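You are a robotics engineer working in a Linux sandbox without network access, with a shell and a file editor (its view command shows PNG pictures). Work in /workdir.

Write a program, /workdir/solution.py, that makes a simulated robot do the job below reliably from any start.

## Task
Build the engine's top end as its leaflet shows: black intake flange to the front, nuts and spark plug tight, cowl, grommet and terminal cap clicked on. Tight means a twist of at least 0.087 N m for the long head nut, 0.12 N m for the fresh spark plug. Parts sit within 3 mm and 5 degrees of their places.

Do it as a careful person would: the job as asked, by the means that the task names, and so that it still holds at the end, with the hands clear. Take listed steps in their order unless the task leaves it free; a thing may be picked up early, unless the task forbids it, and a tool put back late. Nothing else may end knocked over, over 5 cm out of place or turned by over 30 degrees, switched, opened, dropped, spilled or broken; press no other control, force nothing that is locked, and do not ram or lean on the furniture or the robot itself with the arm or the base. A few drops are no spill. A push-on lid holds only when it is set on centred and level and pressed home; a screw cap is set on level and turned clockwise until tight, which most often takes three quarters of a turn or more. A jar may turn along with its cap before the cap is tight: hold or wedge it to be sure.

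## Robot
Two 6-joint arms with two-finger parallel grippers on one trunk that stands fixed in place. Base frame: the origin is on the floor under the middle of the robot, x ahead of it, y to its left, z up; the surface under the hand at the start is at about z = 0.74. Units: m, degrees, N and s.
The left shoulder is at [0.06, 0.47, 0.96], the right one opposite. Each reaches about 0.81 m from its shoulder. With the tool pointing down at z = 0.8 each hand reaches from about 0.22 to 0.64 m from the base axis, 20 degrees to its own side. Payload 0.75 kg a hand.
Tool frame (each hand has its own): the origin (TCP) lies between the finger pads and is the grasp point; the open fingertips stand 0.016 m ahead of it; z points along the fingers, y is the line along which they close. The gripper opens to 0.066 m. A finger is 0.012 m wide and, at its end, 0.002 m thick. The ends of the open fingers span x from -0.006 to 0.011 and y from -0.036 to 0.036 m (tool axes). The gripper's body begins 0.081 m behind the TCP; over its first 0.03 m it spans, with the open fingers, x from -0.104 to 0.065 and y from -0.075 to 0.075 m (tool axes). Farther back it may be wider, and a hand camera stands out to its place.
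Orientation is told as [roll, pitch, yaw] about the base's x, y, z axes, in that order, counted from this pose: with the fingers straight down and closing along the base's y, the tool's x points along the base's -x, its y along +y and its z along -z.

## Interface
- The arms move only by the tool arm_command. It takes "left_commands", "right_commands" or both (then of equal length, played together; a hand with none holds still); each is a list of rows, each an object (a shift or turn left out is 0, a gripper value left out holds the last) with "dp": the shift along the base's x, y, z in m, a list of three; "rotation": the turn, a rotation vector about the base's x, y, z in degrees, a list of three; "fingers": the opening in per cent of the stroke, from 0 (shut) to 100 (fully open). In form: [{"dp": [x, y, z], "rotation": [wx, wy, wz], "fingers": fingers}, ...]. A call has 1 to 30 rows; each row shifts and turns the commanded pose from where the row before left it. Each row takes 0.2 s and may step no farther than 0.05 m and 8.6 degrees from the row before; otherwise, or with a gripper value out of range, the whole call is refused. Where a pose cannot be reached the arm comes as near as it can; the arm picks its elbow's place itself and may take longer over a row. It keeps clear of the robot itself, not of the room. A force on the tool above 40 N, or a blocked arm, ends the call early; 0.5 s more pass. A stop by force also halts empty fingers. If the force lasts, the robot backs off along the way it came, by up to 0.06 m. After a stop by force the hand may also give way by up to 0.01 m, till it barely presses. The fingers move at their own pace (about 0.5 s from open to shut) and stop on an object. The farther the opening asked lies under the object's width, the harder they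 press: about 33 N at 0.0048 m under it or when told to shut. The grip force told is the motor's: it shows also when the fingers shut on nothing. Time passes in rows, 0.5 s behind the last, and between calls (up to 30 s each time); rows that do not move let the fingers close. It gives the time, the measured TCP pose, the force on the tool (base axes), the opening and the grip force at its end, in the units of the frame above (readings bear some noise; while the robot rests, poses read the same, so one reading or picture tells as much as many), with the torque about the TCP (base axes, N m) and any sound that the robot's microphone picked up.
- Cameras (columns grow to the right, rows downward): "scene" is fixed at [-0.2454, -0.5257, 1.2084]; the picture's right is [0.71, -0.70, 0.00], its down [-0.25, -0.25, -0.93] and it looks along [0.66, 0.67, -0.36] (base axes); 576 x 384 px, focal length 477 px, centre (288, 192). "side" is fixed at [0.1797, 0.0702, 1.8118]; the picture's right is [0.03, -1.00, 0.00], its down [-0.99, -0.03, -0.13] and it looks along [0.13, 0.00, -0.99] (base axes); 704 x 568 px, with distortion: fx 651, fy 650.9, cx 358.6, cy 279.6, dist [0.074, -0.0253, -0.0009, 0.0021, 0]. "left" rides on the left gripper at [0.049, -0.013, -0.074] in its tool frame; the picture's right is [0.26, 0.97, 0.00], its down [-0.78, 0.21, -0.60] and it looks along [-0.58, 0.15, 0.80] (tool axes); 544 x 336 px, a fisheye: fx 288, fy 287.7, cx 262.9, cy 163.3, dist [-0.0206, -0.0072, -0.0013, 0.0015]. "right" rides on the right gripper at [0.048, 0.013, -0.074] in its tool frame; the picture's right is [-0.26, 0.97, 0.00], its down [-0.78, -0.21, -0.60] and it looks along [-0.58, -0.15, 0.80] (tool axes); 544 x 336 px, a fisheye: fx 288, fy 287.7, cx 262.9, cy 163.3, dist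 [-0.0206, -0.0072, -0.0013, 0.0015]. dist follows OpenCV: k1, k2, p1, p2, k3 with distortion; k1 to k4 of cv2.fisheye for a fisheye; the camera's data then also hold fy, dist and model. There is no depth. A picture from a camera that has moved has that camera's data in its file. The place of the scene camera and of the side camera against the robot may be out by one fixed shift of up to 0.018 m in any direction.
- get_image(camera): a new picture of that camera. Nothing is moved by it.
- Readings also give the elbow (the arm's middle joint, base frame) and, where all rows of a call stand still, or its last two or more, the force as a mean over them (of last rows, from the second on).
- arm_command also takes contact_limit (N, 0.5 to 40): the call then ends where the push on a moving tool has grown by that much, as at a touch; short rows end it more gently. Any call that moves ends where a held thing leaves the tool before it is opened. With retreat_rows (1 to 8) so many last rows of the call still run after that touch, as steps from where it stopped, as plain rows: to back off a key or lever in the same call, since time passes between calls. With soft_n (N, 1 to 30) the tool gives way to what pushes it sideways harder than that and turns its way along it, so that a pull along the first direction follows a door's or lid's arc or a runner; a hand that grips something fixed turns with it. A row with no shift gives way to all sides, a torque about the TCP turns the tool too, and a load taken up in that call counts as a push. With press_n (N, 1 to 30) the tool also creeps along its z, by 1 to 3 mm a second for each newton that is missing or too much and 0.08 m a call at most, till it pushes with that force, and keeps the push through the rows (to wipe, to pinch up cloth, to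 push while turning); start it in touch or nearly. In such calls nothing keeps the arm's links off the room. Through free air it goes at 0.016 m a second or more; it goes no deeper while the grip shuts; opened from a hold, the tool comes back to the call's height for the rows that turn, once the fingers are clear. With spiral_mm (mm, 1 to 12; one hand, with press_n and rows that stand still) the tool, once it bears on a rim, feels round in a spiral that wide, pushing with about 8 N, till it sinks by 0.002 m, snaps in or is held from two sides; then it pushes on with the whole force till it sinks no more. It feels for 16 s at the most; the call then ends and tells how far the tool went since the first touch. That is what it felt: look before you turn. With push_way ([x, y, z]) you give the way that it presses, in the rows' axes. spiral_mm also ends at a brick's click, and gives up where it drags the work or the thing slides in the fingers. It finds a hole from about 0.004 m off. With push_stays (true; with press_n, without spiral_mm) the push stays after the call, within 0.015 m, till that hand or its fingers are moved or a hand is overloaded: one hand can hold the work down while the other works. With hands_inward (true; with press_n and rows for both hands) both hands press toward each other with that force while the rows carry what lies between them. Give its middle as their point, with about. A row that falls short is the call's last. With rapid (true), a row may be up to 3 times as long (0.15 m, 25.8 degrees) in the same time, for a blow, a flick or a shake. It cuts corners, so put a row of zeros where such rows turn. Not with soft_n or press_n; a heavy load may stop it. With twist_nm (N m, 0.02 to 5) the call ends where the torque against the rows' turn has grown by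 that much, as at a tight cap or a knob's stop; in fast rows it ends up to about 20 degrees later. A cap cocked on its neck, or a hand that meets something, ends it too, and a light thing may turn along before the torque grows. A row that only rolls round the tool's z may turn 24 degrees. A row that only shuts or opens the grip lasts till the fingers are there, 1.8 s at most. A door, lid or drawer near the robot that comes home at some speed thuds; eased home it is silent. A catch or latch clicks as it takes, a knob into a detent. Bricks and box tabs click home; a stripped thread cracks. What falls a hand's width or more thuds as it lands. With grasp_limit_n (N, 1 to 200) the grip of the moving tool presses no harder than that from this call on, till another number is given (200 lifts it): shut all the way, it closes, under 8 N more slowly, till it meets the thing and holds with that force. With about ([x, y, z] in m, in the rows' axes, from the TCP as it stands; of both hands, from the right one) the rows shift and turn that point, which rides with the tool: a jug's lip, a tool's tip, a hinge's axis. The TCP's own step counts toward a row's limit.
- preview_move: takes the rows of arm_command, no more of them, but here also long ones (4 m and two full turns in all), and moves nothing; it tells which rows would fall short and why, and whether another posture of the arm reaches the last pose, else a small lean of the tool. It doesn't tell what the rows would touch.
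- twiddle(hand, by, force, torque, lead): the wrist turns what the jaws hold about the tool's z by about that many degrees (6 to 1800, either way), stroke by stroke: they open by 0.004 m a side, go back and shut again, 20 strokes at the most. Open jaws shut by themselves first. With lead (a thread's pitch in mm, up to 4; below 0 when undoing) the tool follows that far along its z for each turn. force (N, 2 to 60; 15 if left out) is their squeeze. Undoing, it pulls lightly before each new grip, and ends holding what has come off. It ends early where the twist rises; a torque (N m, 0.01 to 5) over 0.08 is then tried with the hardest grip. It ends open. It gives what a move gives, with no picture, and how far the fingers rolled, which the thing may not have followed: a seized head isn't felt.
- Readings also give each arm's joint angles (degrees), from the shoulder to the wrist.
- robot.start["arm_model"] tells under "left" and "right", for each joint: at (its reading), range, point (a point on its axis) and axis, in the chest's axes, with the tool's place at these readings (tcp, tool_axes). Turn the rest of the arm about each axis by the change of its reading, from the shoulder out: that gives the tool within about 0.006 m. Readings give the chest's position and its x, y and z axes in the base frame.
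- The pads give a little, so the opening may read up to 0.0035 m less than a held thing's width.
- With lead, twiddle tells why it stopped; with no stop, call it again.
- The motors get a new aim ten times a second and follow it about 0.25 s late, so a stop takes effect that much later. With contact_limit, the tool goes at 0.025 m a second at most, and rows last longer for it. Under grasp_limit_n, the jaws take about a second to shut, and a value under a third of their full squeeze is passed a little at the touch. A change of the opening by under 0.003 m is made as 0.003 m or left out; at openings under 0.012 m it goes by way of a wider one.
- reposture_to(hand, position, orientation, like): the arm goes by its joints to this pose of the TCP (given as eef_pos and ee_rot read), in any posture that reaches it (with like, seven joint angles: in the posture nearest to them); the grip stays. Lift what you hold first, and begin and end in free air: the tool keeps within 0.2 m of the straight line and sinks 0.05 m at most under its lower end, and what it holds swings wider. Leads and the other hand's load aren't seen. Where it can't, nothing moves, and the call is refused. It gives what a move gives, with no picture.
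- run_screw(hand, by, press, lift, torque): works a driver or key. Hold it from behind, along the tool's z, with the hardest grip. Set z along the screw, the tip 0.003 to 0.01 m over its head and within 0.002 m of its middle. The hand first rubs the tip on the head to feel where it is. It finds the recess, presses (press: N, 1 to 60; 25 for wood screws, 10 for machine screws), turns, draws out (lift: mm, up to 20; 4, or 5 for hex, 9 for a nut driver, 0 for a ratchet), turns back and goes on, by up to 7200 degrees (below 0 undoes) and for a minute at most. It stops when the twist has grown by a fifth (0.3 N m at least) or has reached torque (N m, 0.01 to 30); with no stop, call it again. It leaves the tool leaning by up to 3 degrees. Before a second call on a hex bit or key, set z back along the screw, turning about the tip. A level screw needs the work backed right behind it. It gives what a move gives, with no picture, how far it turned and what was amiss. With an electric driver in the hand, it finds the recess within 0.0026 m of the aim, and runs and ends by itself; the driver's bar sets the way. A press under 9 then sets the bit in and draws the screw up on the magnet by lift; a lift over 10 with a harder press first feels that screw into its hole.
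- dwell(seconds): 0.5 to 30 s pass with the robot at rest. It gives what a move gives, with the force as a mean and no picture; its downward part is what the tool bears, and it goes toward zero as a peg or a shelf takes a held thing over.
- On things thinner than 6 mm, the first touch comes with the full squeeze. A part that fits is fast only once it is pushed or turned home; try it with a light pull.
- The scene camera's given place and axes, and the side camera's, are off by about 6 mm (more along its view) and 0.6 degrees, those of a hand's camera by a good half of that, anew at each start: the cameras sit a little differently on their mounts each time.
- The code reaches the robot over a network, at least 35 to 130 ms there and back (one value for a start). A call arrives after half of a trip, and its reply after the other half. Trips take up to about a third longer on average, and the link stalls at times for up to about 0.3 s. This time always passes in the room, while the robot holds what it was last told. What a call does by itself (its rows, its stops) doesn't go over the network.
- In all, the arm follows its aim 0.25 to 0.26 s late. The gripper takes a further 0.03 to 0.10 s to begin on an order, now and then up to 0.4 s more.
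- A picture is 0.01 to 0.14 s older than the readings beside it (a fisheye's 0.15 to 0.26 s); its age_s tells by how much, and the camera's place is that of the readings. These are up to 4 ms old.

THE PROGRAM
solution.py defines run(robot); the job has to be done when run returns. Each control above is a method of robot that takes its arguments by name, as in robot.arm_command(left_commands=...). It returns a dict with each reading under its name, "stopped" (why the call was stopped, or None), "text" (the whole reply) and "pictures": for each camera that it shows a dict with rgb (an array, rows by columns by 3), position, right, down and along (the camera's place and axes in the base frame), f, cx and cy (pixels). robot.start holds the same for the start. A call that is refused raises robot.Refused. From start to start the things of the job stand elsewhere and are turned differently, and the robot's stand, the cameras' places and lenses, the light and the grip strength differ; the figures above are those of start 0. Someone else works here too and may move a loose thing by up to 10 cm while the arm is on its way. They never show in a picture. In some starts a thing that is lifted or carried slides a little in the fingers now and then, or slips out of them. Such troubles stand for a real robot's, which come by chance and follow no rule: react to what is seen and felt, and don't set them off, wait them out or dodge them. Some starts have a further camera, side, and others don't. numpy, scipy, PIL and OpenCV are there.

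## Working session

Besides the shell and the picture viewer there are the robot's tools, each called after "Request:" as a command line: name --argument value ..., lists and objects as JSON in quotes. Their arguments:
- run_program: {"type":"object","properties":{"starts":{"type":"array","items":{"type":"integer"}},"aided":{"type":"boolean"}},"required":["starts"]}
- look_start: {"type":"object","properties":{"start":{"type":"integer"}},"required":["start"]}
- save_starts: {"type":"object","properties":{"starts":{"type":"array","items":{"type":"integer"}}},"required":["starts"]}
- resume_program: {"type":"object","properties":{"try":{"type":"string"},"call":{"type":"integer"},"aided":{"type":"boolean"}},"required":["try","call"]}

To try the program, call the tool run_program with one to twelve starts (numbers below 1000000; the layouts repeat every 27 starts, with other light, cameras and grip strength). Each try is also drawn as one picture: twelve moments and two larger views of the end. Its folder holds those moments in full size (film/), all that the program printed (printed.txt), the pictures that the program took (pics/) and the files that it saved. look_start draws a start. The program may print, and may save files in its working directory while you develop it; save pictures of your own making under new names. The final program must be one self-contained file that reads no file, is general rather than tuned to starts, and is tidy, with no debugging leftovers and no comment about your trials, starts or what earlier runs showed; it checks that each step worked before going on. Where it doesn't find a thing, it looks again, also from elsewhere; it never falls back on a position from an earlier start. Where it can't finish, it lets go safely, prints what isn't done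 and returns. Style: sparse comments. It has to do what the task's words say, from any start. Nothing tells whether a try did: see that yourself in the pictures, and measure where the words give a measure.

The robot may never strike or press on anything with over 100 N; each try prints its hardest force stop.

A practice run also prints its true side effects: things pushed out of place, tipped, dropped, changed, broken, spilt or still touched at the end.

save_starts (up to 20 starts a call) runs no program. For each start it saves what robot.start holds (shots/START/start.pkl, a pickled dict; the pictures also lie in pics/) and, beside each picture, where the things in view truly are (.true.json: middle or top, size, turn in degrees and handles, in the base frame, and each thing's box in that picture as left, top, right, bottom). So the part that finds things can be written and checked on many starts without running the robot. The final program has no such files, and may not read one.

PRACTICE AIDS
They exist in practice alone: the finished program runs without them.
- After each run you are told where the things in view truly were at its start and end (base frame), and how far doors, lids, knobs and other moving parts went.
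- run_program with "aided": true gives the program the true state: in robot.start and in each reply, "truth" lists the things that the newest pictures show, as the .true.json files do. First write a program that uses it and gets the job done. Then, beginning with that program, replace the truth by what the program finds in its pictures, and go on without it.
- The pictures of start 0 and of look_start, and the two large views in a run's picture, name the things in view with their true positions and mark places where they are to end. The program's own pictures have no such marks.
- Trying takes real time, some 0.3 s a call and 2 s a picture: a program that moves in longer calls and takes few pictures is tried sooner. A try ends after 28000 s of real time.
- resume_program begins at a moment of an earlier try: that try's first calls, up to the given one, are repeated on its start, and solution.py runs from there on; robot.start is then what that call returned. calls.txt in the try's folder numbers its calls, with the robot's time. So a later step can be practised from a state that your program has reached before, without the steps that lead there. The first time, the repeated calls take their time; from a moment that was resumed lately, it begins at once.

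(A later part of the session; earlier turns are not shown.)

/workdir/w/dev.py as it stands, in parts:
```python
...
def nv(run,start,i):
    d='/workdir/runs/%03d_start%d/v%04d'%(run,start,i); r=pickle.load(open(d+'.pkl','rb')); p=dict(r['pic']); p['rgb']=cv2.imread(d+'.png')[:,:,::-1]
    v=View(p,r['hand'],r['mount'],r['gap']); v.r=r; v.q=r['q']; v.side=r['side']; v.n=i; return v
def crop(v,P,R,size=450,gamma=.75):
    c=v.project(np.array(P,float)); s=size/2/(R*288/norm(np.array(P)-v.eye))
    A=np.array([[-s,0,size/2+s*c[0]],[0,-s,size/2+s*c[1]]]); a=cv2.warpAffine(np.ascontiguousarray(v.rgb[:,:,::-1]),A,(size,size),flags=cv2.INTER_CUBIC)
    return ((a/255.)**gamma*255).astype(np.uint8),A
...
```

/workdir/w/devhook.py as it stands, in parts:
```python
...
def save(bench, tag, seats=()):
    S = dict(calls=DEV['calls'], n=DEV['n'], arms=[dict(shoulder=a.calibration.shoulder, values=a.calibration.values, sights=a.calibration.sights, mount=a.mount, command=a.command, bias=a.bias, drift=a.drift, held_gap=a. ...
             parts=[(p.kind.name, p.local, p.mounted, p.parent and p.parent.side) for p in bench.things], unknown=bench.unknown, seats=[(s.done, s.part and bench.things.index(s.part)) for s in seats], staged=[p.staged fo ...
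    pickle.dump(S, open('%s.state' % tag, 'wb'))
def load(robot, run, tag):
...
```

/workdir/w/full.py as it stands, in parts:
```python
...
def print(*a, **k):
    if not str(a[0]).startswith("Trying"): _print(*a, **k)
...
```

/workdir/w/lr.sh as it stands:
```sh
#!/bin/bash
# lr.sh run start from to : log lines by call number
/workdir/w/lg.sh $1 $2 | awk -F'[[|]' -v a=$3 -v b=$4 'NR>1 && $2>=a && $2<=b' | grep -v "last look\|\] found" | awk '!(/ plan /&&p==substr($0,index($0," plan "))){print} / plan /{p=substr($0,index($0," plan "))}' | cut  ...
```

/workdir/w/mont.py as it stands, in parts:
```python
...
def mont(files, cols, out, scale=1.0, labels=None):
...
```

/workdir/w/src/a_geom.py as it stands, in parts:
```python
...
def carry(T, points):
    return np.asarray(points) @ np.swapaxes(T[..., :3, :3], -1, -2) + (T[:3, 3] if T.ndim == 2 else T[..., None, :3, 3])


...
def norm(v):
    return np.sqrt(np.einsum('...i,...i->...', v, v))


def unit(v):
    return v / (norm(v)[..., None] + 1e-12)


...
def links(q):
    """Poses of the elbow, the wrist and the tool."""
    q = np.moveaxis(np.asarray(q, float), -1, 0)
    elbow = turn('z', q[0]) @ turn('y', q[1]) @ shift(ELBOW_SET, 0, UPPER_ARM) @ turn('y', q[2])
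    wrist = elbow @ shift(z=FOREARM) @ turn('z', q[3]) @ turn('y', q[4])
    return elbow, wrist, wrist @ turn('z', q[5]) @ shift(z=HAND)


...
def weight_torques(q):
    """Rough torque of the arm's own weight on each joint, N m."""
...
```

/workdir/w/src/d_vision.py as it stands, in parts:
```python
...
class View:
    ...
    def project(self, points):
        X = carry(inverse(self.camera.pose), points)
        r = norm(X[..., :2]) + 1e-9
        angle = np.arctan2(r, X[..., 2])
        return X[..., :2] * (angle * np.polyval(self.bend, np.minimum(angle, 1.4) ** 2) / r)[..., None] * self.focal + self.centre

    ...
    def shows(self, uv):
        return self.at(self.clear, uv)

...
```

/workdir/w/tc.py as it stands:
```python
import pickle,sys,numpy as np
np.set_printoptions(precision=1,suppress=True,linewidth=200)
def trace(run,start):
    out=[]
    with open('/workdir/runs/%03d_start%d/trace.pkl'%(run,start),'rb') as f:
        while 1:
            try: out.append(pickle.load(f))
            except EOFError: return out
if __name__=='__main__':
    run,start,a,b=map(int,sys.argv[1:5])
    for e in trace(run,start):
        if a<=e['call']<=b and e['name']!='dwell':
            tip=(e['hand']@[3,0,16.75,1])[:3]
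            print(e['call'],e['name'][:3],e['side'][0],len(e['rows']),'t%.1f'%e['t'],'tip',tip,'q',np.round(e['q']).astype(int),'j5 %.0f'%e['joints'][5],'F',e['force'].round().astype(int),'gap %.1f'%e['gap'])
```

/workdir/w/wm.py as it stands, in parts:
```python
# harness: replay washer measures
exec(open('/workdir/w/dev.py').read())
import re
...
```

Request:
run_program --starts '[1]' --aided true

```text
start 1: the program ran to its end; ended at 42 s after 40 calls; force stops 0; side effects: none; picture: runs/054_start1/film.png
truly, at the start (base frame, m): base gasket middle [0.305, 0.3, 0.756], turned -90.0 degrees; cylinder barrel middle [0.407, 0.168, 0.764], turned 163.0 degrees; copper head gasket middle [0.305, 0.21, 0.756], turned -90.0 degrees; cylinder head middle [0.418, 0.285, 0.754], turned -75.0 degrees; head washer middle [0.285, -0.129, 0.756], turned -90.0 degrees; head washer middle [0.282, -0.188, 0.747], turned -92.0 degrees; head washer middle [0.285, -0.217, 0.756], turned -90.0 degrees; head washer middle [0.285, -0.261, 0.756], turned -90.0 degrees; long head nut middle [0.366, -0.06, 0.745], turned -141.0 degrees; long head nut middle [0.341, -0.101, 0.748], turned -62.0 degrees; long head nut middle [0.349, -0.183, 0.748], turned -114.0 degrees; long head nut middle [0.354, -0.273, 0.745], turned 169.0 degrees; fresh spark plug middle [0.415, -0.12, 0.767], turned -90.0 degrees; red cowl middle [0.433, -0.194, 0.761], turned -93.0 degrees; cowl grommet middle [0.5, -0.08, 0.747], turned -88.0 degrees; terminal cap middle [0.463, -0.262, 0.756], turned -69.0 degrees
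truly, at the end (base frame, m): base gasket middle [0.305, 0.3, 0.756], turned -90.0 degrees; cylinder barrel middle [0.407, 0.168, 0.764], turned 163.0 degrees; copper head gasket middle [0.305, 0.21, 0.756], turned -90.0 degrees; cylinder head middle [0.418, 0.285, 0.754], turned -75.0 degrees; head washer middle [0.285, -0.129, 0.756], turned -90.0 degrees; head washer middle [0.282, -0.188, 0.747], turned -92.0 degrees; head washer middle [0.285, -0.217, 0.756], turned -90.0 degrees; head washer middle [0.285, -0.261, 0.756], turned -90.0 degrees; long head nut middle [0.366, -0.06, 0.745], turned -141.0 degrees; long head nut middle [0.341, -0.101, 0.748], turned -62.0 degrees; long head nut middle [0.349, -0.183, 0.748], turned -114.0 degrees; long head nut middle [0.354, -0.273, 0.745], turned 169.0 degrees; fresh spark plug middle [0.415, -0.12, 0.767], turned -90.0 degrees; red cowl middle [0.433, -0.194, 0.761], turned -93.0 degrees; cowl grommet middle [0.5, -0.08, 0.747], turned -88.0 degrees; terminal cap middle [0.463, -0.262, 0.756], turned -69.0 degrees
2527.0 2549.0 2
```

```bash
cd /workdir; python w/sm.py 52; python w/sm.py 51; python w/sm.py 50; cat w/slips.py | head -30; cat w/lg.sh; cat w/sh.py
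```

```text
243(0): 0 1 2 3 4 5+hh<has turned in@654>+ 6+ 7 8 9 10 11 12
245(2): 0 1+ 2 3 4 5 6 7+ 8 9+ 10+ 11+ 12
249(6): 0 1 2<does not show@369>+ 3 4 5+ 6+ 7<slipped from fingers@811>++ 8 9 10 11r 12
250(7): 0+<sticks on its@259>+ 1+ 2 3 4<not on its@651>+ 5+h<has turned in@803>+h 6<has turned in@940>++hhhhh<has turned in@1076>
251(8): 0 1 2 3hhhhhh 4 5 6+ 7+<has turned in@794>+ 8 9 10 11<right arm cannot@1083>+
252(9): 0 1hh 2 3 4 5 6<not on its@665>+<fingers missed@690>+<seems to have@703>+<no longer where@713>++ 7<no longer where@865>+<no longer where@908>+<no longer where@951>+<no longer where@1255>+<seems to have@1285>+FAIL 8 9 10
253(10): 0 1<fingers missed@322>+<no longer where@331>+ 2 3 4 5 6 7+ 8 9 10<right arm cannot@1032>+ 11<right arm cannot@1146>+ 12
257(14): 0 1 2 3 4h 5 6 7+ 8+ 9 10 11rrrrrrrrrrrrr<left arm cannot@1046>+ 12<slipped from fingers@1160>+<left arm cannot@1245>
260(17): 0F 1<slipped from fingers@313>+FAIL
263(20): 0 1+ 2 3 4 5 6 7+ 8 9 10<no longer where@937>+ 11+ 12
264(21): 0 1 2 3 4 5hh 6 7F<fingers missed@715>+<seems to have@728>+F<fingers missed@772>++ 8 9 10 11<slipped from fingers@1091>+<seems to have@1127>+F<right arm was@1147>+F<right arm was@1191>
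267(24): 0 1 2<slipped from fingers@365>+<slipped from fingers@414>+<slipped from fingers@460>+<slipped from fingers@506>+<slipped from fingers@548>+<slipped from fingers@594>FAIL 3 4++ 5<does not show@840><slipped from fingers@843><not on its@861>++<has turned in@959><slipped from fingers@961>FAIL 6<fingers missed@1011>++<does not show@1114>+ 7<no longer where@1486>
217(1):F<right arm was@303>FF<right arm was@435><no longer where@1049>F
219(3): 0 1 2 3 12 13hhhhhhh<does not go@717>+hhhhhhh 14<seems to have@930>
220(4):F
221(5):FFF
226(10):
228(12): 0 1 2 3 12 13h 14hF
229(13):<no longer where@585>F
231(15): 0 1<no longer where@273>+ 2 3 12 13hhhh 14<slipped from fingers@837>+ 15<sticks on its@1000>+
232(16):FFF
234(18):F
235(19):
238(22):F<no longer where@494>FF
216(0): 0<fingers missed@213>+<no longer where@222>+<slipped from fingers@279>+ 1 2 3 4<fingers missed@632>+<fingers missed@655>+ 5+ 6<fingers missed@908>+<fingers missed@942>+<fingers missed@977>+<fingers missed@1020>+<fingers missed@1050>+<fingers missed@1079>FAIL
217(1):<fingers missed@220><fingers missed@251><fingers missed@285><fingers missed@314>F<slipped from fingers@345>F<right arm was@391><fingers missed@427><fingers missed@456><fingers missed@490><fingers missed@524><fingers missed@550><fingers missed@579><fingers missed@641><fingers missed@671><fingers missed@704><fingers missed@735><fingers missed@771><slipped from fingers@798>F<right arm was@841>F<right arm was@866><fingers missed@910>F<right arm was@933>F<right arm was@965><fingers missed@1002>F<right arm was@1024>F<right arm was@1064><fingers missed@1094>F<right arm was@1119>F<right arm was@1151>F<right arm was@1183>F<right arm was@1208><fingers missed@1240>F<right arm was@1262>F<right arm was@1294>F<right arm was@1331><fingers missed@1374><slipped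 from fingers@1404><fingers missed@1457><fingers missed@1488><fingers missed@1521><fingers missed@1553><fingers missed@1582><fingers missed@1618><fingers missed@1653><fingers missed@1684><fingers missed@1711><slipped from fingers@1738><fingers missed@1792>F<right arm was@1814>
219(3): 0 1 2 3 12<slipped from fingers@496>+<no longer where@628>+<no longer where@657>+FAIL
222(6): 0 1<seems to have@286>+<no longer where@295>+ 2 3 4<fingers missed@534>+ 5<slipped from fingers@647>+<slipped from fingers@686>+<slipped from fingers@717>+<slipped from fingers@767>++ 6<slipped from fingers@898>+<slipped from fingers@954>+<fingers missed@988>+<fingers missed@1016>+<fingers missed@1045>
223(7): 0+ 1+ 2 3 4<fingers missed@585>+ 5 6<slipped from fingers@729>+<slipped from fingers@780>++<fingers missed@881>+<fingers missed@908>+ 7FAIL
224(8): 0 1 2 3h 12<right arm cannot@506>+
225(9): 0 1 2 3 12
227(11): 0 1 2 3 12 13<seems to have@634>+<no longer where@643>++hhhhhh
231(15): 0 1 2 3 12 13h
233(17): 0 1+ 2 3<no longer where@490>+ 4hhhhhhh<does not go@663>+ 5<fingers missed@777>+<fingers missed@802>+<fingers missed@841>+<fingers missed@869>+<fingers missed@901>+<fingers missed@926>FAIL 6 7
238(22):<slipped from fingers@225><fingers missed@332><no longer where@439><fingers missed@500><fingers missed@525><fingers missed@552><no longer where@740><fingers missed@837><slipped from fingers@875><slipped from fingers@925><slipped from fingers@978><slipped from fingers@1027><fingers missed@1081><slipped from fingers@1108><fingers missed@1170><fingers missed@1211><fingers missed@1240><slipped from fingers@1273><fingers missed@1338><fingers missed@1367><fingers missed@1406><fingers missed@1431><fingers missed@1465><fingers missed@1499><fingers missed@1528><fingers missed@1557><fingers missed@1588><fingers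 missed@1631>
240(24): 0 1 2 3 4<fingers missed@473>+<fingers missed@502>+<fingers missed@530>+<fingers missed@556>+<fingers missed@585>+<fingers missed@608>FAIL 5<fingers missed@639>+ 6 7+
import sys,glob,re; sys.path.insert(0,'/workdir/w')
from tc import *
run=int(sys.argv[1])
for d in sorted(glob.glob('/workdir/runs/%03d_start*'%run)):
    s=int(d.split('start')[-1]); T={e['call']:e for e in trace(run,s)}; g=None
    for l in open(d+'/log.txt'):
        m=re.match(r'\[(\d+)\|',l)
        if not m: continue
        c=int(m[1])
        if ' gap ' in l and ' for ' in l: g=c
        if 'slipped' in l:
            e=T[c]; p=T[max(k for k in T if k<c)]; f=lambda e:(e['hand']@[3,0,16.75,1])[:3].round().astype(int)
            print(s,c,l.split()[3],'+%d'%(c-g),e['name'][:3],len(e['rows']),f(p),'->',f(e),'gap %.1f->%.1f'%(p['gap'],e['gap']),str(e['stopped'])[8:18])
#!/bin/bash
# lg.sh [run] [start]: log of a run, squeezed
cd /workdir; if [ -n "$1" ]; then d=$(ls -d runs/$(printf %03d $1)_start${2:-*} | head -1); else d=$(ls -dt runs/* | head -1); fi; echo $d
sed -E 's/np.float64//g; s/array//g; s/\.0\]/]/g; s/([0-9]\.[0-9]{2})[0-9]+/\1/g; s/ +/ /g; s/\[ /[/g; s/ \]/]/g; s/([0-9])\.([] ,])/\1\2/g; s/-0([] ,])/0\1/g; s/([^0-9])0\./\1./g; s/anchors/A/; s/ hand \[[^]]*\]//; s/measure/M/; s/ yaw -?0//' $d/log.txt | cut -c1-200
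import sys,glob,cv2
sys.path.insert(0,'/workdir/w')
from mont import mont
# sh.py run start [cols scale] [indices]
run,start=int(sys.argv[1]),sys.argv[2]; cols=int(sys.argv[3]) if len(sys.argv)>3 else 4; sc=float(sys.argv[4]) if len(sys.argv)>4 else .8
d='/workdir/runs/%03d_start%s/'%(run,start); fs=[]
for a in sys.argv[5:]:
    k='v' if a[0]=='v' else 'o'; a=a.lstrip('vo'); r=a.split('-')
    for i in range(int(r[0]),int(r[-1])+1): fs+=glob.glob(d+'%s%04d.%s'%(k,i,'jpg' if k=='o' else 'png'))
fs=fs or sorted(glob.glob(d+'o*.jpg'))
ims=[cv2.imread(f)[::-1,::-1].copy() if f.endswith('png') else cv2.imread(f) for f in fs]
mont(ims,cols,'/workdir/w/m.png',sc,[f[-8:-4] if f.endswith('png') else '' for f in fs]); print(len(fs))
```

```bash
cd /workdir; w/lr.sh 52 267 835 1010 150; ls runs/052_start267/*.state; w/lg.sh 52 267 | grep found | tail -22 | cut -c1-150
```

```text
[836|153] hover [-.2 0 .2 -.1 .4 2.1]
[840|155] M .33/21 .31/59 A .71 .59 grip [-1.1 -2.8 -.1 -3.7 -.2 5.9] at [-20.7 -23.8 146.3] lean 3.3 gap 6.9 F [-1 2 2] TRUE[-16 -19 152] err[-4.7 -4
[840|155] TROUBLE the washer does not show in the fingers
[843|155] STOP arm_command stopped in row 1 (left hand): the held thing left the tool; the commanded pose is now the Md one []
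[843|155] TROUBLE the washer slipped from the fingers
[847|155] doubt .00 [0 0 7.3] 0
[861|157] check washer .29 [.7 .2 -.3] lean 4.2 yaw -104 TRUE[-18 -21 154] err[-1.3 1.2 -7.2] tilt 73
[861|157] TROUBLE the washer is not on its seat
[861|157] === deliver 5 washer t=1158 real 1457
[861|157] plan washer right cost 64 direct 160 pick 23 way 63 w 14 end 0 tilt 0 stage [-156 -159 15] lean 0
[870|159] examine washer right [((.95), ([.01, -.43, .04]), 3)] TRUE[-152 -260 7] err[-1 .2 0] tilt 0
[870|159] plan washer right cost 64 direct 154 pick 23 way 63 w 14 end 0 tilt 0 stage [-156 -159 15] lean 0
[880|160] touch [1.38 .04 -.72] F [-1 -1 6]
[883|160] touch [.47 .45 -.8] F [-2 -3 4]
[884|160] gap 12.6 for 14 force 5.7 miss [.4 .5 -.8]
[893|160] set down [.2 -.1 0 .2 .5 0] F [-3 -3 2]
[897|160] === deliver 5 washer t=1242 real 1584
[897|160] plan washer left cost 9 direct 9 pick 7 way 10 w 14 end 0 tilt 0 
[908|162] examine washer left [((.9), ([.26, .52, .09]), 5)] TRUE[-155 -158 16] err[-.4 .3 -.1] tilt 0
[908|162] plan washer left cost 20 direct 20 pick 18 way 10 w 14 end 0 tilt 0 
[924|163] at grasp [.8 -1.4 1.6] F [0 0 2]
[927|163] at grasp [-.7 1.9 -2.9] F [-3 6 1]
[930|163] at grasp [-.2 .8 -.7] F [0 0 1]
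[931|163] gap 12.6 for 14 force 10.6 miss [-1.9 .3 -3.6]
[935|163] watch [240 10 25 0] 58
[940|165] M .53/57 .58/76 A .63 .58 grip [1.4 5.2 -.3 .6 -.3 -.2] at [-20.1 -20.8 173.8] lean 5.1 gap 12.6 F [-4 3 -1] TRUE[-20 -20 174] err[-.1 -.8 .
[945|167] M .57/56 .56/80 A .61 .56 grip [.5 -4.6 -.2 .1 .1 .2] at [-19.3 -19.7 164.9] lean 4.9 gap 12.6 F [3 -4 1] TRUE[-19 -19 165] err[-.4 -.7 .7] 
[953|167] hover [-.3 .1 -.1 .2 -.5 2.3]
[957|169] M .38/32 .49/57 A .59 .57 grip [-.8 -39.9 0 3.1 .6 2.9] at [-22.8 -22.2 151.9] lean 39.7 gap 7.2 F [4 -4 6] TRUE[-15 -22 152] err[-8.2 -.5 .
[959|169] TROUBLE the washer has turned in the fingers
[961|169] STOP reposture_to stopped (left hand): the held thing left the tool; the commanded pose is now the Md one []
[961|169] TROUBLE the washer slipped from the fingers
[961|169] STOPPED the washer could not be fitted
[965|169] === deliver 6 washer t=1322 real 1719
[965|169] plan washer right cost 90 direct 165 pick 51 way 64 w 14 end 0 tilt 0 stage [-156 -159 15] lean 0
[976|171] examine washer right [((.66), ([-.26, -.33, .1]), 47)] TRUE[-150 -212 11] err[-.7 0 .7] tilt 46
[976|171] plan washer right cost 81 direct 111 pick 41 way 37 w 14 end 0 tilt 36 stage [-156 -159 15] lean 0
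[986|172] at grasp [.5 .2 5.1] F [-6 -8 15]
[989|172] at grasp [.7 .4 4.9] F [-4 -8 14]
[998|172] at grasp [-.5 .1 5] F [-6 -9 18]
[1007|172] at grasp [.7 .8 4.9] F [-2 -5 13]
[1008|172] gap 17.7 for 14 force 10.3 miss [-1.4 .7 5.1]
runs/052_start267/c1011.state
runs/052_start267/c1059.state
runs/052_start267/c1129.state
runs/052_start267/c1199.state
runs/052_start267/c188.state
runs/052_start267/c257.state
runs/052_start267/c339.state
runs/052_start267/c369.state
runs/052_start267/c418.state
runs/052_start267/c464.state
runs/052_start267/c510.state
runs/052_start267/c552.state
runs/052_start267/c598.state
runs/052_start267/c657.state
runs/052_start267/c690.state
runs/052_start267/c725.state
runs/052_start267/c784.state
runs/052_start267/c861.state
runs/052_start267/c897.state
runs/052_start267/c965.state
[188|45] found plug block [((.78), ([-25, -150, 8]), 1)]
[188|45] found terminal cap [((.83), ([43, -151, 8]), 90)]
[188|45] found spark plug [((.66), ([-25, -150, 27]), 0)]
[188|45] found nut [((.77), ([-81, -138, 5]), 89), ((.67), ([-112, -283, 8]), 1), ((.66), ([16, -108, 8]), 1), ((.64), ([-200, -231, 8]), 0)]
[188|45] found washer [((1.0), ([-153, -259, 7]), 1), ((1.0), ([-156, -291, 16]), 3), ((.96), ([-162, -159, 16]), 3), ((.58), ([-150, -212, 12]), 45)]
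[389|85] found copper gasket [((.99), ([-42, 96, 0]), 0)]
[435|92] found copper gasket [((.98), ([-43, 96, 0]), 0)]
[481|99] found copper gasket [((1.0), ([-44, 96, 1]), 0)]
[527|106] found copper gasket [((1.0), ([-44, 97, 0]), 0)]
[569|113] found copper gasket [((1.0), ([-44, 96, 0]), 1)]
[1217|200] found copper gasket [((.98), ([-43, 96, 1]), 0)]
[1217|200] found washer []
[1234|204] found washer []
[1308|221] found washer []
[1323|224] found washer []
[1336|227] found washer []
[1349|230] found washer []
[1362|233] found washer []
[1375|236] found washer []
[1388|239] found washer []
[1401|242] found washer []
[1477|260] found washer [((.48), ([-156, -300, 10]), 40)]
```

```bash
cd /workdir; cat > w/a1.py <<'E'
exec(open('w/dev.py').read())
ims=[]
for i in range(150,262):
    v=nv(52,267,i); P=np.array([-15,-15,150.])
    if v.shows(v.project(P[None])).all() and norm(v.eye-P)<215 and i in (153,154,155,156,167,168,178,179,190,191,192,193)+tuple(range(200,262)):
        a=crop(v,P,35,300)[0]; cv2.putText(a,str(i),(4,16),0,.55,(0,255,255),2); ims.append(a)
        T=[(np.round(np.array(t['centre'])*1e3-[490,130,740]),t.get('tilt')) for t in v.r['truth'] if 'washer' in t['name'] and t['centre'][2]>.8]
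        print(i,T)
mont(ims[:15],5,'w/m.png',1)
E
OMP_NUM_THREADS=1 python w/a1.py
```

```text
153 [(array([-16., -19., 152.]), 90), (array([ 20.,  20., 146.]), 0)]
155 [(array([-18., -21., 154.]), 73), (array([ 20.,  20., 146.]), 0)]
156 [(array([-18., -21., 154.]), 73), (array([ 20.,  20., 146.]), 0)]
167 [(array([-15., -22., 152.]), 90), (array([-13., -13., 152.]), 107), (array([ 20.,  20., 146.]), 0)]
179 [(array([-12., -29., 146.]), 180), (array([-21.,  20., 172.]), 0), (array([-14., -13., 152.]), 111), (array([ 20.,  20., 146.]), 0)]
190 [(array([-12., -29., 146.]), 180), (array([-19.,  20., 166.]), 6), (array([-14., -13., 152.]), 111), (array([ 20.,  20., 146.]), 0)]
192 [(array([-12., -29., 146.]), 180), (array([-20.,  20., 152.]), 4), (array([-14., -13., 152.]), 111), (array([ 20.,  20., 146.]), 0)]
193 [(array([-12., -29., 146.]), 180), (array([-20.,  20., 146.]), 0), (array([-14., -13., 152.]), 111), (array([ 20.,  20., 146.]), 0)]
209 [(array([-12., -29., 146.]), 180), (array([-20.,  20., 146.]), 0), (array([-14., -13., 152.]), 111), (array([ 20.,  20., 146.]), 0)]
219 [(array([-12., -29., 146.]), 180), (array([-20.,  20., 146.]), 0), (array([-14., -13., 152.]), 111), (array([ 20.,  20., 146.]), 0)]
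252 [(array([-12., -29., 146.]), 180), (array([-20.,  20., 146.]), 0), (array([-14., -13., 152.]), 111), (array([ 20.,  20., 146.]), 0)]
255 [(array([-12., -29., 146.]), 180), (array([-20.,  20., 146.]), 0), (array([-14., -13., 152.]), 111), (array([ 20.,  20., 146.]), 0)]
256 [(array([-12., -29., 146.]), 180), (array([-20.,  20., 146.]), 0), (array([-14., -13., 152.]), 111), (array([ 20.,  20., 146.]), 0)]
```

View /workdir/w/m.png

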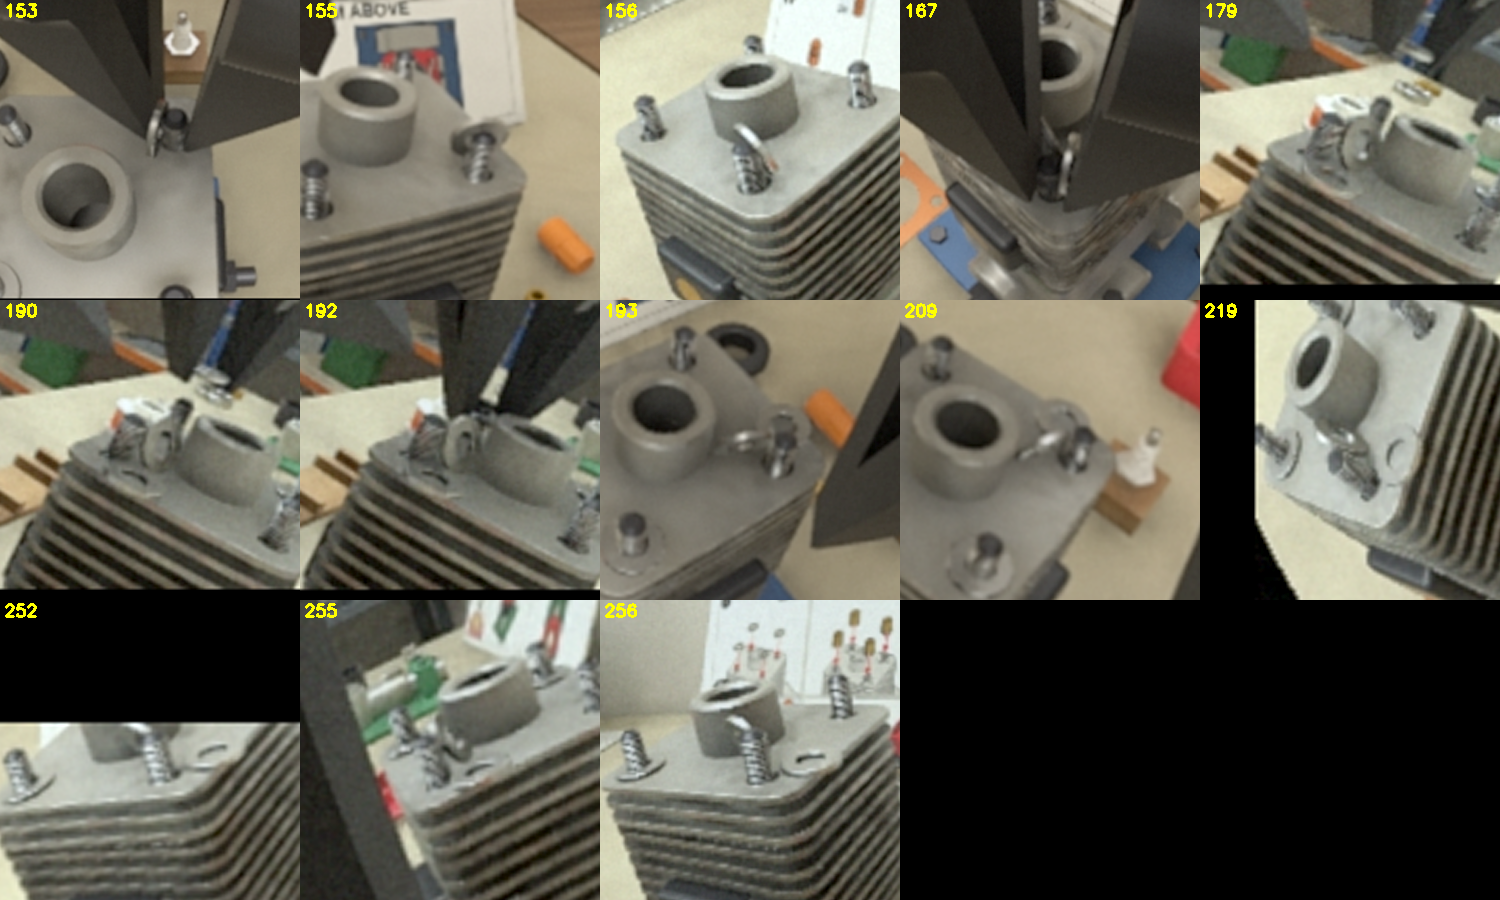

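```bash
cd /workdir; cat w/tc.py; python w/tc.py 52 267 828 838; python w/tc.py 52 267 916 957; sed -n 60,136p w/src/a_geom.py
```

```text
import pickle,sys,numpy as np
np.set_printoptions(precision=1,suppress=True,linewidth=200)
def trace(run,start):
    out=[]
    with open('/workdir/runs/%03d_start%d/trace.pkl'%(run,start),'rb') as f:
        while 1:
            try: out.append(pickle.load(f))
            except EOFError: return out
if __name__=='__main__':
    run,start,a,b=map(int,sys.argv[1:5])
    for e in trace(run,start):
        if a<=e['call']<=b and e['name']!='dwell':
            tip=(e['hand']@[3,0,16.75,1])[:3]
            print(e['call'],e['name'][:3],e['side'][0],len(e['rows']),'t%.1f'%e['t'],'tip',tip,'q',np.round(e['q']).astype(int),'j5 %.0f'%e['joints'][5],'F',e['force'].round().astype(int),'gap %.1f'%e['gap'])
831 rep l 0 t1121.8 tip [-18.8 -20.8 163.4] q [-41  42  53  -2  83  63] j5 83 F [ 6 -6  0] gap 13.5
832 rep l 0 t1122.7 tip [-20.5 -22.1 156.4] q [-41  42  54  -3  82  63] j5 82 F [ 0 -1  1] gap 13.5
833 rep l 0 t1123.6 tip [-19.8 -20.5 163.7] q [-41  41  54  -2  83  63] j5 83 F [ 2 -1 -2] gap 13.5
834 rep l 0 t1124.4 tip [-20.4 -22.2 156.8] q [-41  42  54  -3  82  63] j5 82 F [ 0 -2  1] gap 13.5
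835 rep l 0 t1125.3 tip [-20.5 -20.9 162.9] q [-41  42  53  -2  84  63] j5 84 F [ 1 -1 -1] gap 13.5
836 rep l 0 t1126.2 tip [-20.4 -21.  155.2] q [-41  42  55  -2  82  63] j5 82 F [ 4 -3  1] gap 13.5
837 rep l 0 t1127.0 tip [-20.  -21.4 152.8] q [-41  42  55  -2  81  63] j5 82 F [-1  1  5] gap 13.2
916 rep l 0 t1272.9 tip [-155.9 -156.1   22.1] q [-61  57  52  -1  71 -62] j5 71 F [ 1  0 -2] gap 23.7
917 rep l 0 t1273.7 tip [-154.8 -158.5   18.7] q [-61  57  52  -1  70 -62] j5 70 F [-1  2  1] gap 23.7
918 rep l 0 t1274.6 tip [-156.7 -157.4   24.8] q [-61  56  52  -2  71 -61] j5 71 F [ 2 -6 -2] gap 23.7
919 rep l 0 t1275.5 tip [-154.5 -157.5   18.6] q [-61  57  52  -1  70 -62] j5 70 F [-3  6  1] gap 23.7
920 rep l 0 t1276.4 tip [-156.  -158.8   26. ] q [-61  56  52  -2  71 -61] j5 71 F [ 1 -1 -2] gap 23.7
921 rep l 0 t1277.2 tip [-155.1 -158.7   19.2] q [-61  57  52  -2  70 -61] j5 70 F [0 1 2] gap 23.7
922 rep l 0 t1278.1 tip [-156.  -156.9   24.3] q [-61  56  52  -1  71 -62] j5 71 F [ 1 -4 -2] gap 23.7
923 rep l 0 t1279.0 tip [-156.1 -158.1   18. ] q [-61  57  52  -2  70 -61] j5 70 F [-1  1  1] gap 23.7
924 rep l 0 t1279.8 tip [-154.8 -159.    15. ] q [-61  57  52  -1  70 -62] j5 70 F [0 0 2] gap 23.7
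925 rep l 0 t1280.7 tip [-156.2 -156.3   24.5] q [-61  56  52  -1  71 -62] j5 71 F [ 1 -1 -2] gap 23.7
926 rep l 0 t1281.5 tip [-156.2 -157.7   18.9] q [-61  57  52  -2  70 -62] j5 70 F [ 0 -2  2] gap 23.7
927 rep l 0 t1282.4 tip [-156.4 -155.7   10.5] q [-61  58  52  -1  70 -62] j5 70 F [-3  6  1] gap 23.7
928 rep l 0 t1283.3 tip [-156.3 -156.6   24.5] q [-61  57  51  -2  72 -62] j5 72 F [ 3 -5 -2] gap 23.7
929 rep l 0 t1284.1 tip [-155.9 -157.4   18.1] q [-61  57  52  -1  71 -62] j5 70 F [ 1 -1  1] gap 23.7
930 rep l 0 t1285.0 tip [-155.9 -156.8   12.7] q [-61  58  52  -1  70 -62] j5 70 F [0 0 1] gap 23.7
931 arm l 2 t1286.8 tip [-157.6 -157.3    9.8] q [-61  58  52  -1  70 -62] j5 70 F [-1 -1  3] gap 12.6
932 rep l 0 t1287.7 tip [-158.4 -158.4   14.6] q [-61  57  52  -1  70 -62] j5 70 F [ 3 -8 -2] gap 12.6
933 rep l 0 t1288.5 tip [-157.4 -158.    40.1] q [-61  55  51  -1  73 -61] j5 73 F [ 1 -2 -2] gap 12.6
934 arm l 17 t1292.7 tip [-21.3 -20.9 168. ] q [-41  42  52  -1  86 -71] j5 86 F [ 6 -5  0] gap 12.6
935 rep l 0 t1293.6 tip [-21.4 -20.9 167.9] q [-41  42  52  -1  86 -71] j5 86 F [-4  4  0] gap 12.6
936 arm r 18 t1297.9 tip [-145.2  -77.1  201.3] q [ 74  25  96 -80  34 106] j5 34 F [-1 -4  1] gap 21.6
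937 rep r 0 t1298.8 tip [-144.1  -78.7  200.7] q [ 74  25  96 -81  34 107] j5 34 F [0 2 0] gap 21.6
941 rep l 0 t1301.5 tip [-20.7 -21.2 165.1] q [-41  42  52   0  85 -72] j5 85 F [ 4 -3  1] gap 12.6
942 rep l 0 t1302.4 tip [-20.6 -20.4 158.4] q [-43  42  54   4  84 -73] j5 84 F [ 2 -2  1] gap 12.6
946 rep l 0 t1305.2 tip [-20.6 -19.2 159.4] q [-41  44  49   0  88 -71] j5 88 F [-5  5 -2] gap 12.6
947 rep l 0 t1306.0 tip [-20.1 -20.6 153. ] q [-41  44  51  -1  86 -71] j5 86 F [ 6 -5  5] gap 12.6
948 rep l 0 t1306.9 tip [-22.1 -18.7 158.9] q [-41  44  50  -1  88 -71] j5 88 F [-2  2 -2] gap 12.6
949 rep l 0 t1307.8 tip [-22.2 -21.3 154.1] q [-41  44  50  -1  87 -71] j5 87 F [2 0 2] gap 12.6
950 rep l 0 t1308.6 tip [-21.5 -19.3 162. ] q [-41  44  49  -1  88 -71] j5 88 F [ 3 -3  0] gap 12.6
951 rep l 0 t1309.5 tip [-20.9 -19.5 154.7] q [-41  44  50  -1  87 -71] j5 87 F [ 1 -1  2] gap 12.6
952 rep l 0 t1310.3 tip [-22.3 -20.8 162.7] q [-41  44  49  -1  88 -71] j5 88 F [-3  1  0] gap 12.6
953 rep l 0 t1311.2 tip [-21.1 -20.7 153. ] q [-41  44  50  -1  86 -71] j5 86 F [ 3 -4  4] gap 12.6
954 rep l 0 t1312.6 tip [-21.1 -21.4 148.3] q [-41  44  51  -1  85 -72] j5 85 F [ 4 -3  6] gap 7.2
    return np.concatenate([rotation.as_rotvec(degrees=True), A[..., :3, 3] - B[..., :3, 3]], -1)


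def norm(v):
    return np.sqrt(np.einsum('...i,...i->...', v, v))


def unit(v):
    return v / (norm(v)[..., None] + 1e-12)


def heading(v):
    return np.degrees(np.arctan2(v[..., 1], v[..., 0]))


def lean(T):
    """Angle between a pose's z and the upright."""
    return np.degrees(np.arccos(np.clip(T[..., 2, 2], -1, 1)))


def wrapped(degrees, period=360.0):
    return (degrees + period / 2) % period - period / 2


DOWN = turn('y', 180)
EVERY_15 = turn('z', np.arange(0, 360, 15))


# ---------------------------------------------------------------- arm geometry, from the shoulder

UPPER_ARM, ELBOW_SET, FOREARM, HAND = 300.0, 59.55, 300.0, 199.72
JOINT_LOW = np.array([-170, -95, 25, -165, 12, -168])
JOINT_HIGH = np.array([170, 68, 165, 165, 121, 168])


def links(q):
    """Poses of the elbow, the wrist and the tool."""
    q = np.moveaxis(np.asarray(q, float), -1, 0)
    elbow = turn('z', q[0]) @ turn('y', q[1]) @ shift(ELBOW_SET, 0, UPPER_ARM) @ turn('y', q[2])
    wrist = elbow @ shift(z=FOREARM) @ turn('z', q[3]) @ turn('y', q[4])
    return elbow, wrist, wrist @ turn('z', q[5]) @ shift(z=HAND)


def joints_for(T):
    """Joint angles for tool poses, elbow up and wrist bent forward; the arm is stretched where they are out of reach."""
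    w = T[..., :3, 3] - HAND * T[..., :3, 2]
    upper, bend = np.hypot(UPPER_ARM, ELBOW_SET), np.arctan2(ELBOW_SET, UPPER_ARM)
    c = (norm(w) ** 2 - upper ** 2 - FOREARM ** 2) / (2 * upper * FOREARM)
    e = np.arccos(np.clip(c, -1, 1))
    q0 = heading(w)
    q1 = np.degrees(np.arctan2(norm(w[..., :2]), w[..., 2])
                    - np.arctan2(FOREARM * np.sin(e), upper + FOREARM * np.cos(e)) - bend)
    q2 = np.degrees(e + bend)
    M = turn('y', -q1 - q2) @ turn('z', -q0) @ T
    return np.stack([q0, q1, q2, heading(M[..., :2, 2]), lean(M),
                     np.degrees(np.arctan2(M[..., 2, 1], -M[..., 2, 0]))], -1)


def joint_margin(q):
    return np.minimum(q - JOINT_LOW, JOINT_HIGH - q).min(-1)


def weight_torques(q):
    """Rough torque of the arm's own weight on each joint, N m."""
    q = np.asarray(q, float)
    elbow, wrist, tool = links(q)
    e, w = elbow[..., :3, 3], wrist[..., :3, 3]
    hand = (tool @ [-10, 0, -90, 1])[..., :3]
    masses = [(1, 0.8, 0.7 * e), (2, 0.75, 0.45 * e + 0.55 * w), (5, 0.75, hand)]
    joints = [(1, 0 * e, elbow[..., :3, 1]), (2, e, elbow[..., :3, 1]), (3, e, elbow[..., :3, 2]), (4, w, wrist[..., :3, 1])]
    out = np.zeros_like(q)
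    for j, origin, axis in joints:
        for last, mass, centre in masses:
            if last >= j:
                arm = centre - origin
                out[..., j] += mass * 9.81e-3 * (arm[..., 0] * axis[..., 1] - arm[..., 1] * axis[..., 0])
    return out
```

```bash
cd /workdir; cat > w/a2.py <<'E'
exec(open('w/dev.py').read())
from tc import trace
run=52
for d in sorted(glob.glob('runs/%03d_start*'%run)):
    s=int(d.split('start')[-1]); T=trace(run,s)
    for side in 'left','right':
        E=[e for e in T if e['side']==side and e['name']!='dwell']; R=[]
        for a,e in zip(E,E[1:]):
            if e['name']!='reposture_to' or a['name']!='reposture_to': continue
            c=np.delete(e['opts']['like'],2)*([-1,1,1,-1,1,-1] if side=='left' else 1)
            dz=(e['hand']-a['hand'])[2,3]
            if abs(dz)<3 or abs(dz)>9 or norm(e['force'])>9: continue
            q=e['q']; load=weight_torques(q); way=np.clip((q-a['q'])/.15,-1,1)
            sag = np.array([0, 0.12 + 0.138 * load[1], 0.46, 0.9 * load[3], 0.07, 0]); band = np.array([0.12, 0.2 + 0.09 * load[1], 0.46, 0.22, 0.26, 0.2])
            r=q-(c+sag-way*band); r[abs(way)<1]=np.nan; R.append(np.r_[r,q[2],dz])
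        R=np.array(R)
        if len(R)<10: continue
        f=lambda M:np.array([np.nanstd(np.diff(M[~np.isnan(M[:,j]),j]))/1.41 if (~np.isnan(M[:,j])).sum()>5 else np.nan for j in range(6)]).round(2)
        print(s,side[0],len(R),'stretched',(R[:,6]<65).sum(),f(R[(R[:,6]<65)&(R[:,7]<0)]),'folded',f(R[(R[:,6]>=65)&(R[:,7]<0)]))
E
OMP_NUM_THREADS=1 python w/a2.py 2>/dev/null
cat > w/a3.py <<'E'
exec(open('w/dev.py').read())
from tc import trace
run,s,a,b=map(int,sys.argv[1:5])
for e in trace(run,s):
    if a<=e['call']<=b and e['name']!='dwell':
        c=np.delete(e['opts']['like'],2)*([-1,1,1,-1,1,-1] if e['side']=='left' else 1) if 'like' in e['opts'] else e['before']
        print(e['call'],e['name'][:3],c[[0,1,2,4]],e['q'][[0,1,2,4]],(e['q']-c),e['force'].round())
E
OMP_NUM_THREADS=1 python w/a3.py 52 267 916 932
```

```text
243 l 43 stretched 25 [nan 0.6 0.5 0.3 0.3 0.2] folded [nan 0.1 nan 0.3 0.2 0.4]
243 r 123 stretched 39 [nan 0.8 0.3 0.2 0.3 0.2] folded [nan 0.1 0.1 0.3 0.2 0.3]
245 l 62 stretched 28 [nan 0.8 0.3 0.2 0.3 0.3] folded [nan 0.1 0.2 0.3 0.1 0.3]
245 r 177 stretched 52 [nan 0.7 0.3 0.1 0.2 0.2] folded [nan 0.1 0.3 0.3 0.2 0.3]
249 l 58 stretched 27 [nan nan 0.3 0.2 0.2 0.2] folded [nan 0.1 nan 0.4 0.2 0.4]
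249 r 189 stretched 36 [nan 0.3 0.4 0.1 0.3 0.2] folded [nan 0.1 0.1 0.3 0.2 0.3]
250 l 18 stretched 10 [nan nan 0.5 nan 0.4 nan] folded [nan 0.1 nan nan 0.3 nan]
250 r 137 stretched 62 [nan 0.4 0.3 0.3 0.2 0.2] folded [nan 0.1 0.2 0.2 0.2 0.3]
251 l 65 stretched 30 [nan 0.5 0.4 0.2 0.2 0.2] folded [nan 0.1 0.3 0.2 0.2 0.3]
251 r 112 stretched 38 [nan 0.3 0.3 0.2 0.3 0.2] folded [nan 0.1 0.2 0.3 0.2 0.3]
252 l 40 stretched 21 [nan 0.5 0.5 0.2 0.4 0.3] folded [nan 0.1 nan 0.3 0.2 0.3]
252 r 139 stretched 30 [nan 0.4 0.3 0.2 0.2 0.1] folded [nan 0.1 0.2 0.3 0.2 0.3]
253 l 32 stretched 16 [nan 0.3 0.3 nan 0.3 0.2] folded [nan 0.1 nan 0.1 0.2 0.2]
253 r 135 stretched 35 [nan 0.5 0.3 0.2 0.3 0.2] folded [nan 0.1 0.2 0.3 0.2 0.3]
257 l 171 stretched 85 [nan 0.3 0.4 0.2 0.3 0.3] folded [nan 0.1 0.2 0.2 0.2 0.3]
257 r 52 stretched 21 [nan 0.1 0.3 0.8 0.3 0.8] folded [nan 0.1 0.3 0.2 0.2 0.3]
260 l 28 stretched 12 [nan 0.1 nan 0.2 0.2 0.3] folded [nan 0.1 nan 0.4 0.2 0.4]
263 l 53 stretched 25 [nan 0.4 0.4 0.2 0.5 0.2] folded [nan 0.1 nan 0.3 0.2 0.2]
263 r 133 stretched 43 [nan 0.4 0.4 0.2 0.4 0.3] folded [nan 0.1 0.3 0.2 0.2 0.2]
264 l 38 stretched 21 [nan 0.2 0.4 0.1 0.2 0.2] folded [nan 0.1 nan 0.2 0.1 0.3]
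264 r 122 stretched 47 [nan 0.3 0.5 0.2 0.3 0.2] folded [nan 0.1 0.3 0.3 0.2 0.4]
267 l 149 stretched 63 [nan 0.2 0.5 0.2 0.3 0.2] folded [nan 0.1 0.2 0.2 0.2 0.2]
267 r 54 stretched 2 [nan nan nan nan nan nan] folded [nan 0.1 nan 0.2 0.1 0.3]
916 rep [-60.6  55.1  50.8  71.1] [-60.6  56.7  51.8  71. ] [ 0.   1.6  1.  -0.1 -0.1 -0.1] [ 1. -0. -2.]
917 rep [-60.6  56.7  51.3  70. ] [-60.6  57.1  51.6  70.2] [-0.   0.4  0.2  0.3  0.3 -0. ] [-1.  2.  1.]
918 rep [-60.6  54.   51.8  71.1] [-60.6  56.2  52.2  70.7] [-0.   2.2  0.4 -0.1 -0.4 -0. ] [ 2. -6. -2.]
919 rep [-60.6  56.6  50.9  69.9] [-60.6  56.8  52.2  69.8] [-0.   0.2  1.3  0.1 -0.2 -0.2] [-3.  6.  1.]
920 rep [-60.6  54.1  50.7  71.3] [-60.5  56.2  51.9  70.6] [ 0.   2.1  1.2  0.  -0.6 -0.1] [ 1. -1. -2.]
921 rep [-60.5  56.6  51.3  70. ] [-60.6  56.9  51.8  70. ] [-0.   0.3  0.5 -0.1 -0.1  0.4] [0. 1. 2.]
922 rep [-60.6  54.1  51.2  71.2] [-60.6  56.4  51.8  71.1] [-0.   2.4  0.5  0.1 -0.2 -0.1] [ 1. -4. -2.]
923 rep [-60.6  56.7  51.2  70.2] [-60.6  57.1  51.8  70.1] [-0.   0.3  0.7  0.1 -0.1  0.1] [-1.  1.  1.]
924 rep [-60.6  57.2  51.2  69.7] [-60.6  57.4  51.8  69.5] [ 0.   0.2  0.6 -0.1 -0.2  0.1] [-0. -0.  2.]
925 rep [-60.6  54.1  51.2  71.3] [-60.6  56.5  51.6  71.4] [ 0.   2.4  0.4  0.1  0.  -0.2] [ 1. -1. -2.]
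926 rep [-60.6  56.7  51.7  70.2] [-60.6  56.9  52.   70.1] [-0.   0.2  0.3  0.1 -0.1 -0.2] [ 0. -2.  2.]
927 rep [-60.6  57.2  51.3  69.6] [-60.6  57.8  51.8  70.1] [-0.   0.7  0.5 -0.1  0.5 -0.2] [-3.  6.  1.]
928 rep [-60.6  54.2  51.1  71.4] [-60.6  56.7  51.3  71.7] [ 0.   2.5  0.2  0.1  0.3 -0.3] [ 3. -5. -2.]
929 rep [-60.6  56.8  51.6  70.2] [-60.6  57.1  51.6  70.5] [-0.   0.4  0.   0.   0.3 -0.2] [ 1. -1.  1.]
930 rep [-60.6  57.1  51.8  69.5] [-60.6  57.6  51.8  70. ] [ 0.   0.5 -0.1  0.1  0.5 -0.3] [0. 0. 1.]
931 arm [-60.6  57.1  51.8  69.5] [-60.7  57.8  51.9  69.6] [-0.2  0.7  0.1  0.1  0.1 -0. ] [-1. -1.  3.]
932 rep [-60.7  55.2  51.4  70.2] [-60.9  57.5  51.6  70.3] [-0.1  2.3  0.2  0.1  0.  -0.1] [ 3. -8. -2.]
```

```bash
cd /workdir; cat > w/a4.py <<'E'
exec(open('w/dev.py').read())
from tc import trace
np.set_printoptions(precision=2)
A=[];S=[]
for run in 50,52:
  for d in sorted(glob.glob('runs/%03d_start*'%run)):
    s=int(d.split('start')[-1]); T=trace(run,s)
    for side in 'left','right':
        E=[e for e in T if e['side']==side and e['name']!='dwell']; R=[]
        for a,e in zip(E,E[1:]):
            if e['name']!='reposture_to' or e['stopped']: continue
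            c=np.delete(e['opts']['like'],2)*([-1,1,1,-1,1,-1] if side=='left' else 1)
            A.append(np.r_[run,s,side=='left',e['call'],c,e['q'],a['q'],e['force'],a['name']=='reposture_to',weight_torques(e['q']),e['before']])
np.save('/tmp/steps.npy',np.array(A)); print(len(A))
E
OMP_NUM_THREADS=1 python w/a4.py
cat > w/a5.py <<'E'
exec(open('w/dev.py').read())
A=np.load('/tmp/steps.npy'); c,q,p,F,load=A[:,4:10],A[:,10:16],A[:,16:22],A[:,22:25],A[:,26:32]
tip=lambda q:carry(links(q)[2],[TIP])[:,0]
d=q-p; ok=(abs(d[:,[1,2,4]])>[.5,1,.7]).all(1)&(abs(d).max(1)<8)
print(ok.sum())
key=A[:,0]*10000+A[:,1]*2+A[:,2]; R=np.full((len(A),6),np.nan)
for k in np.unique(key):
    m=ok&(key==k)
    if m.sum()<14: continue
    for j in 1,2,4:
        X=np.c_[np.ones(m.sum()),np.sign(d[m,j]),load[m,j],load[m,j]*np.sign(d[m,j])]; y=(q-c)[m,j]
        R[m,j]=(y-X@np.linalg.lstsq(X,y,rcond=None)[0])*np.sqrt(m.sum()/(m.sum()-4))
R[:,[0,3,5]]=0
for lo,hi in (25,50),(50,60),(60,75),(75,95),(95,160):
    m=np.isfinite(R[:,1])&(q[:,2]>=lo)&(q[:,2]<hi); r=R[m]; e=tip(q[m]+r)-tip(q[m]); rad=(e[:,:2]*unit(tip(q[m])[:,:2])).sum(1)
    print(lo,hi,m.sum(),'sd',r.std(0)[[1,2,4]],'corr 12 14 24',np.corrcoef(r[:,[1,2,4]].T)[[0,0,1],[1,2,2]],'pitch %.2f'%r.sum(1).std(),'tip rad %.2f z %.2f'%(rad.std(),e[:,2].std()))
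E
OMP_NUM_THREADS=1 python w/a5.py
```

```text
12261
536
25 50 177 sd [0.27 0.44 0.33] corr 12 14 24 [-0.77  0.73 -0.93] pitch 0.23 tip rad 0.52 z 1.96
50 60 40 sd [0.14 0.2  0.2 ] corr 12 14 24 [-0.35  0.57 -0.62] pitch 0.25 tip rad 0.85 z 1.63
60 75 38 sd [0.17 0.21 0.2 ] corr 12 14 24 [-0.63  0.6  -0.86] pitch 0.19 tip rad 0.53 z 1.25
75 95 20 sd [0.18 0.21 0.16] corr 12 14 24 [-0.03 -0.04 -0.68] pitch 0.23 tip rad 1.15 z 1.71
95 160 12 sd [0.21 0.14 0.2 ] corr 12 14 24 [ 0.43 -0.62 -0.58] pitch 0.21 tip rad 1.51 z 2.53
```

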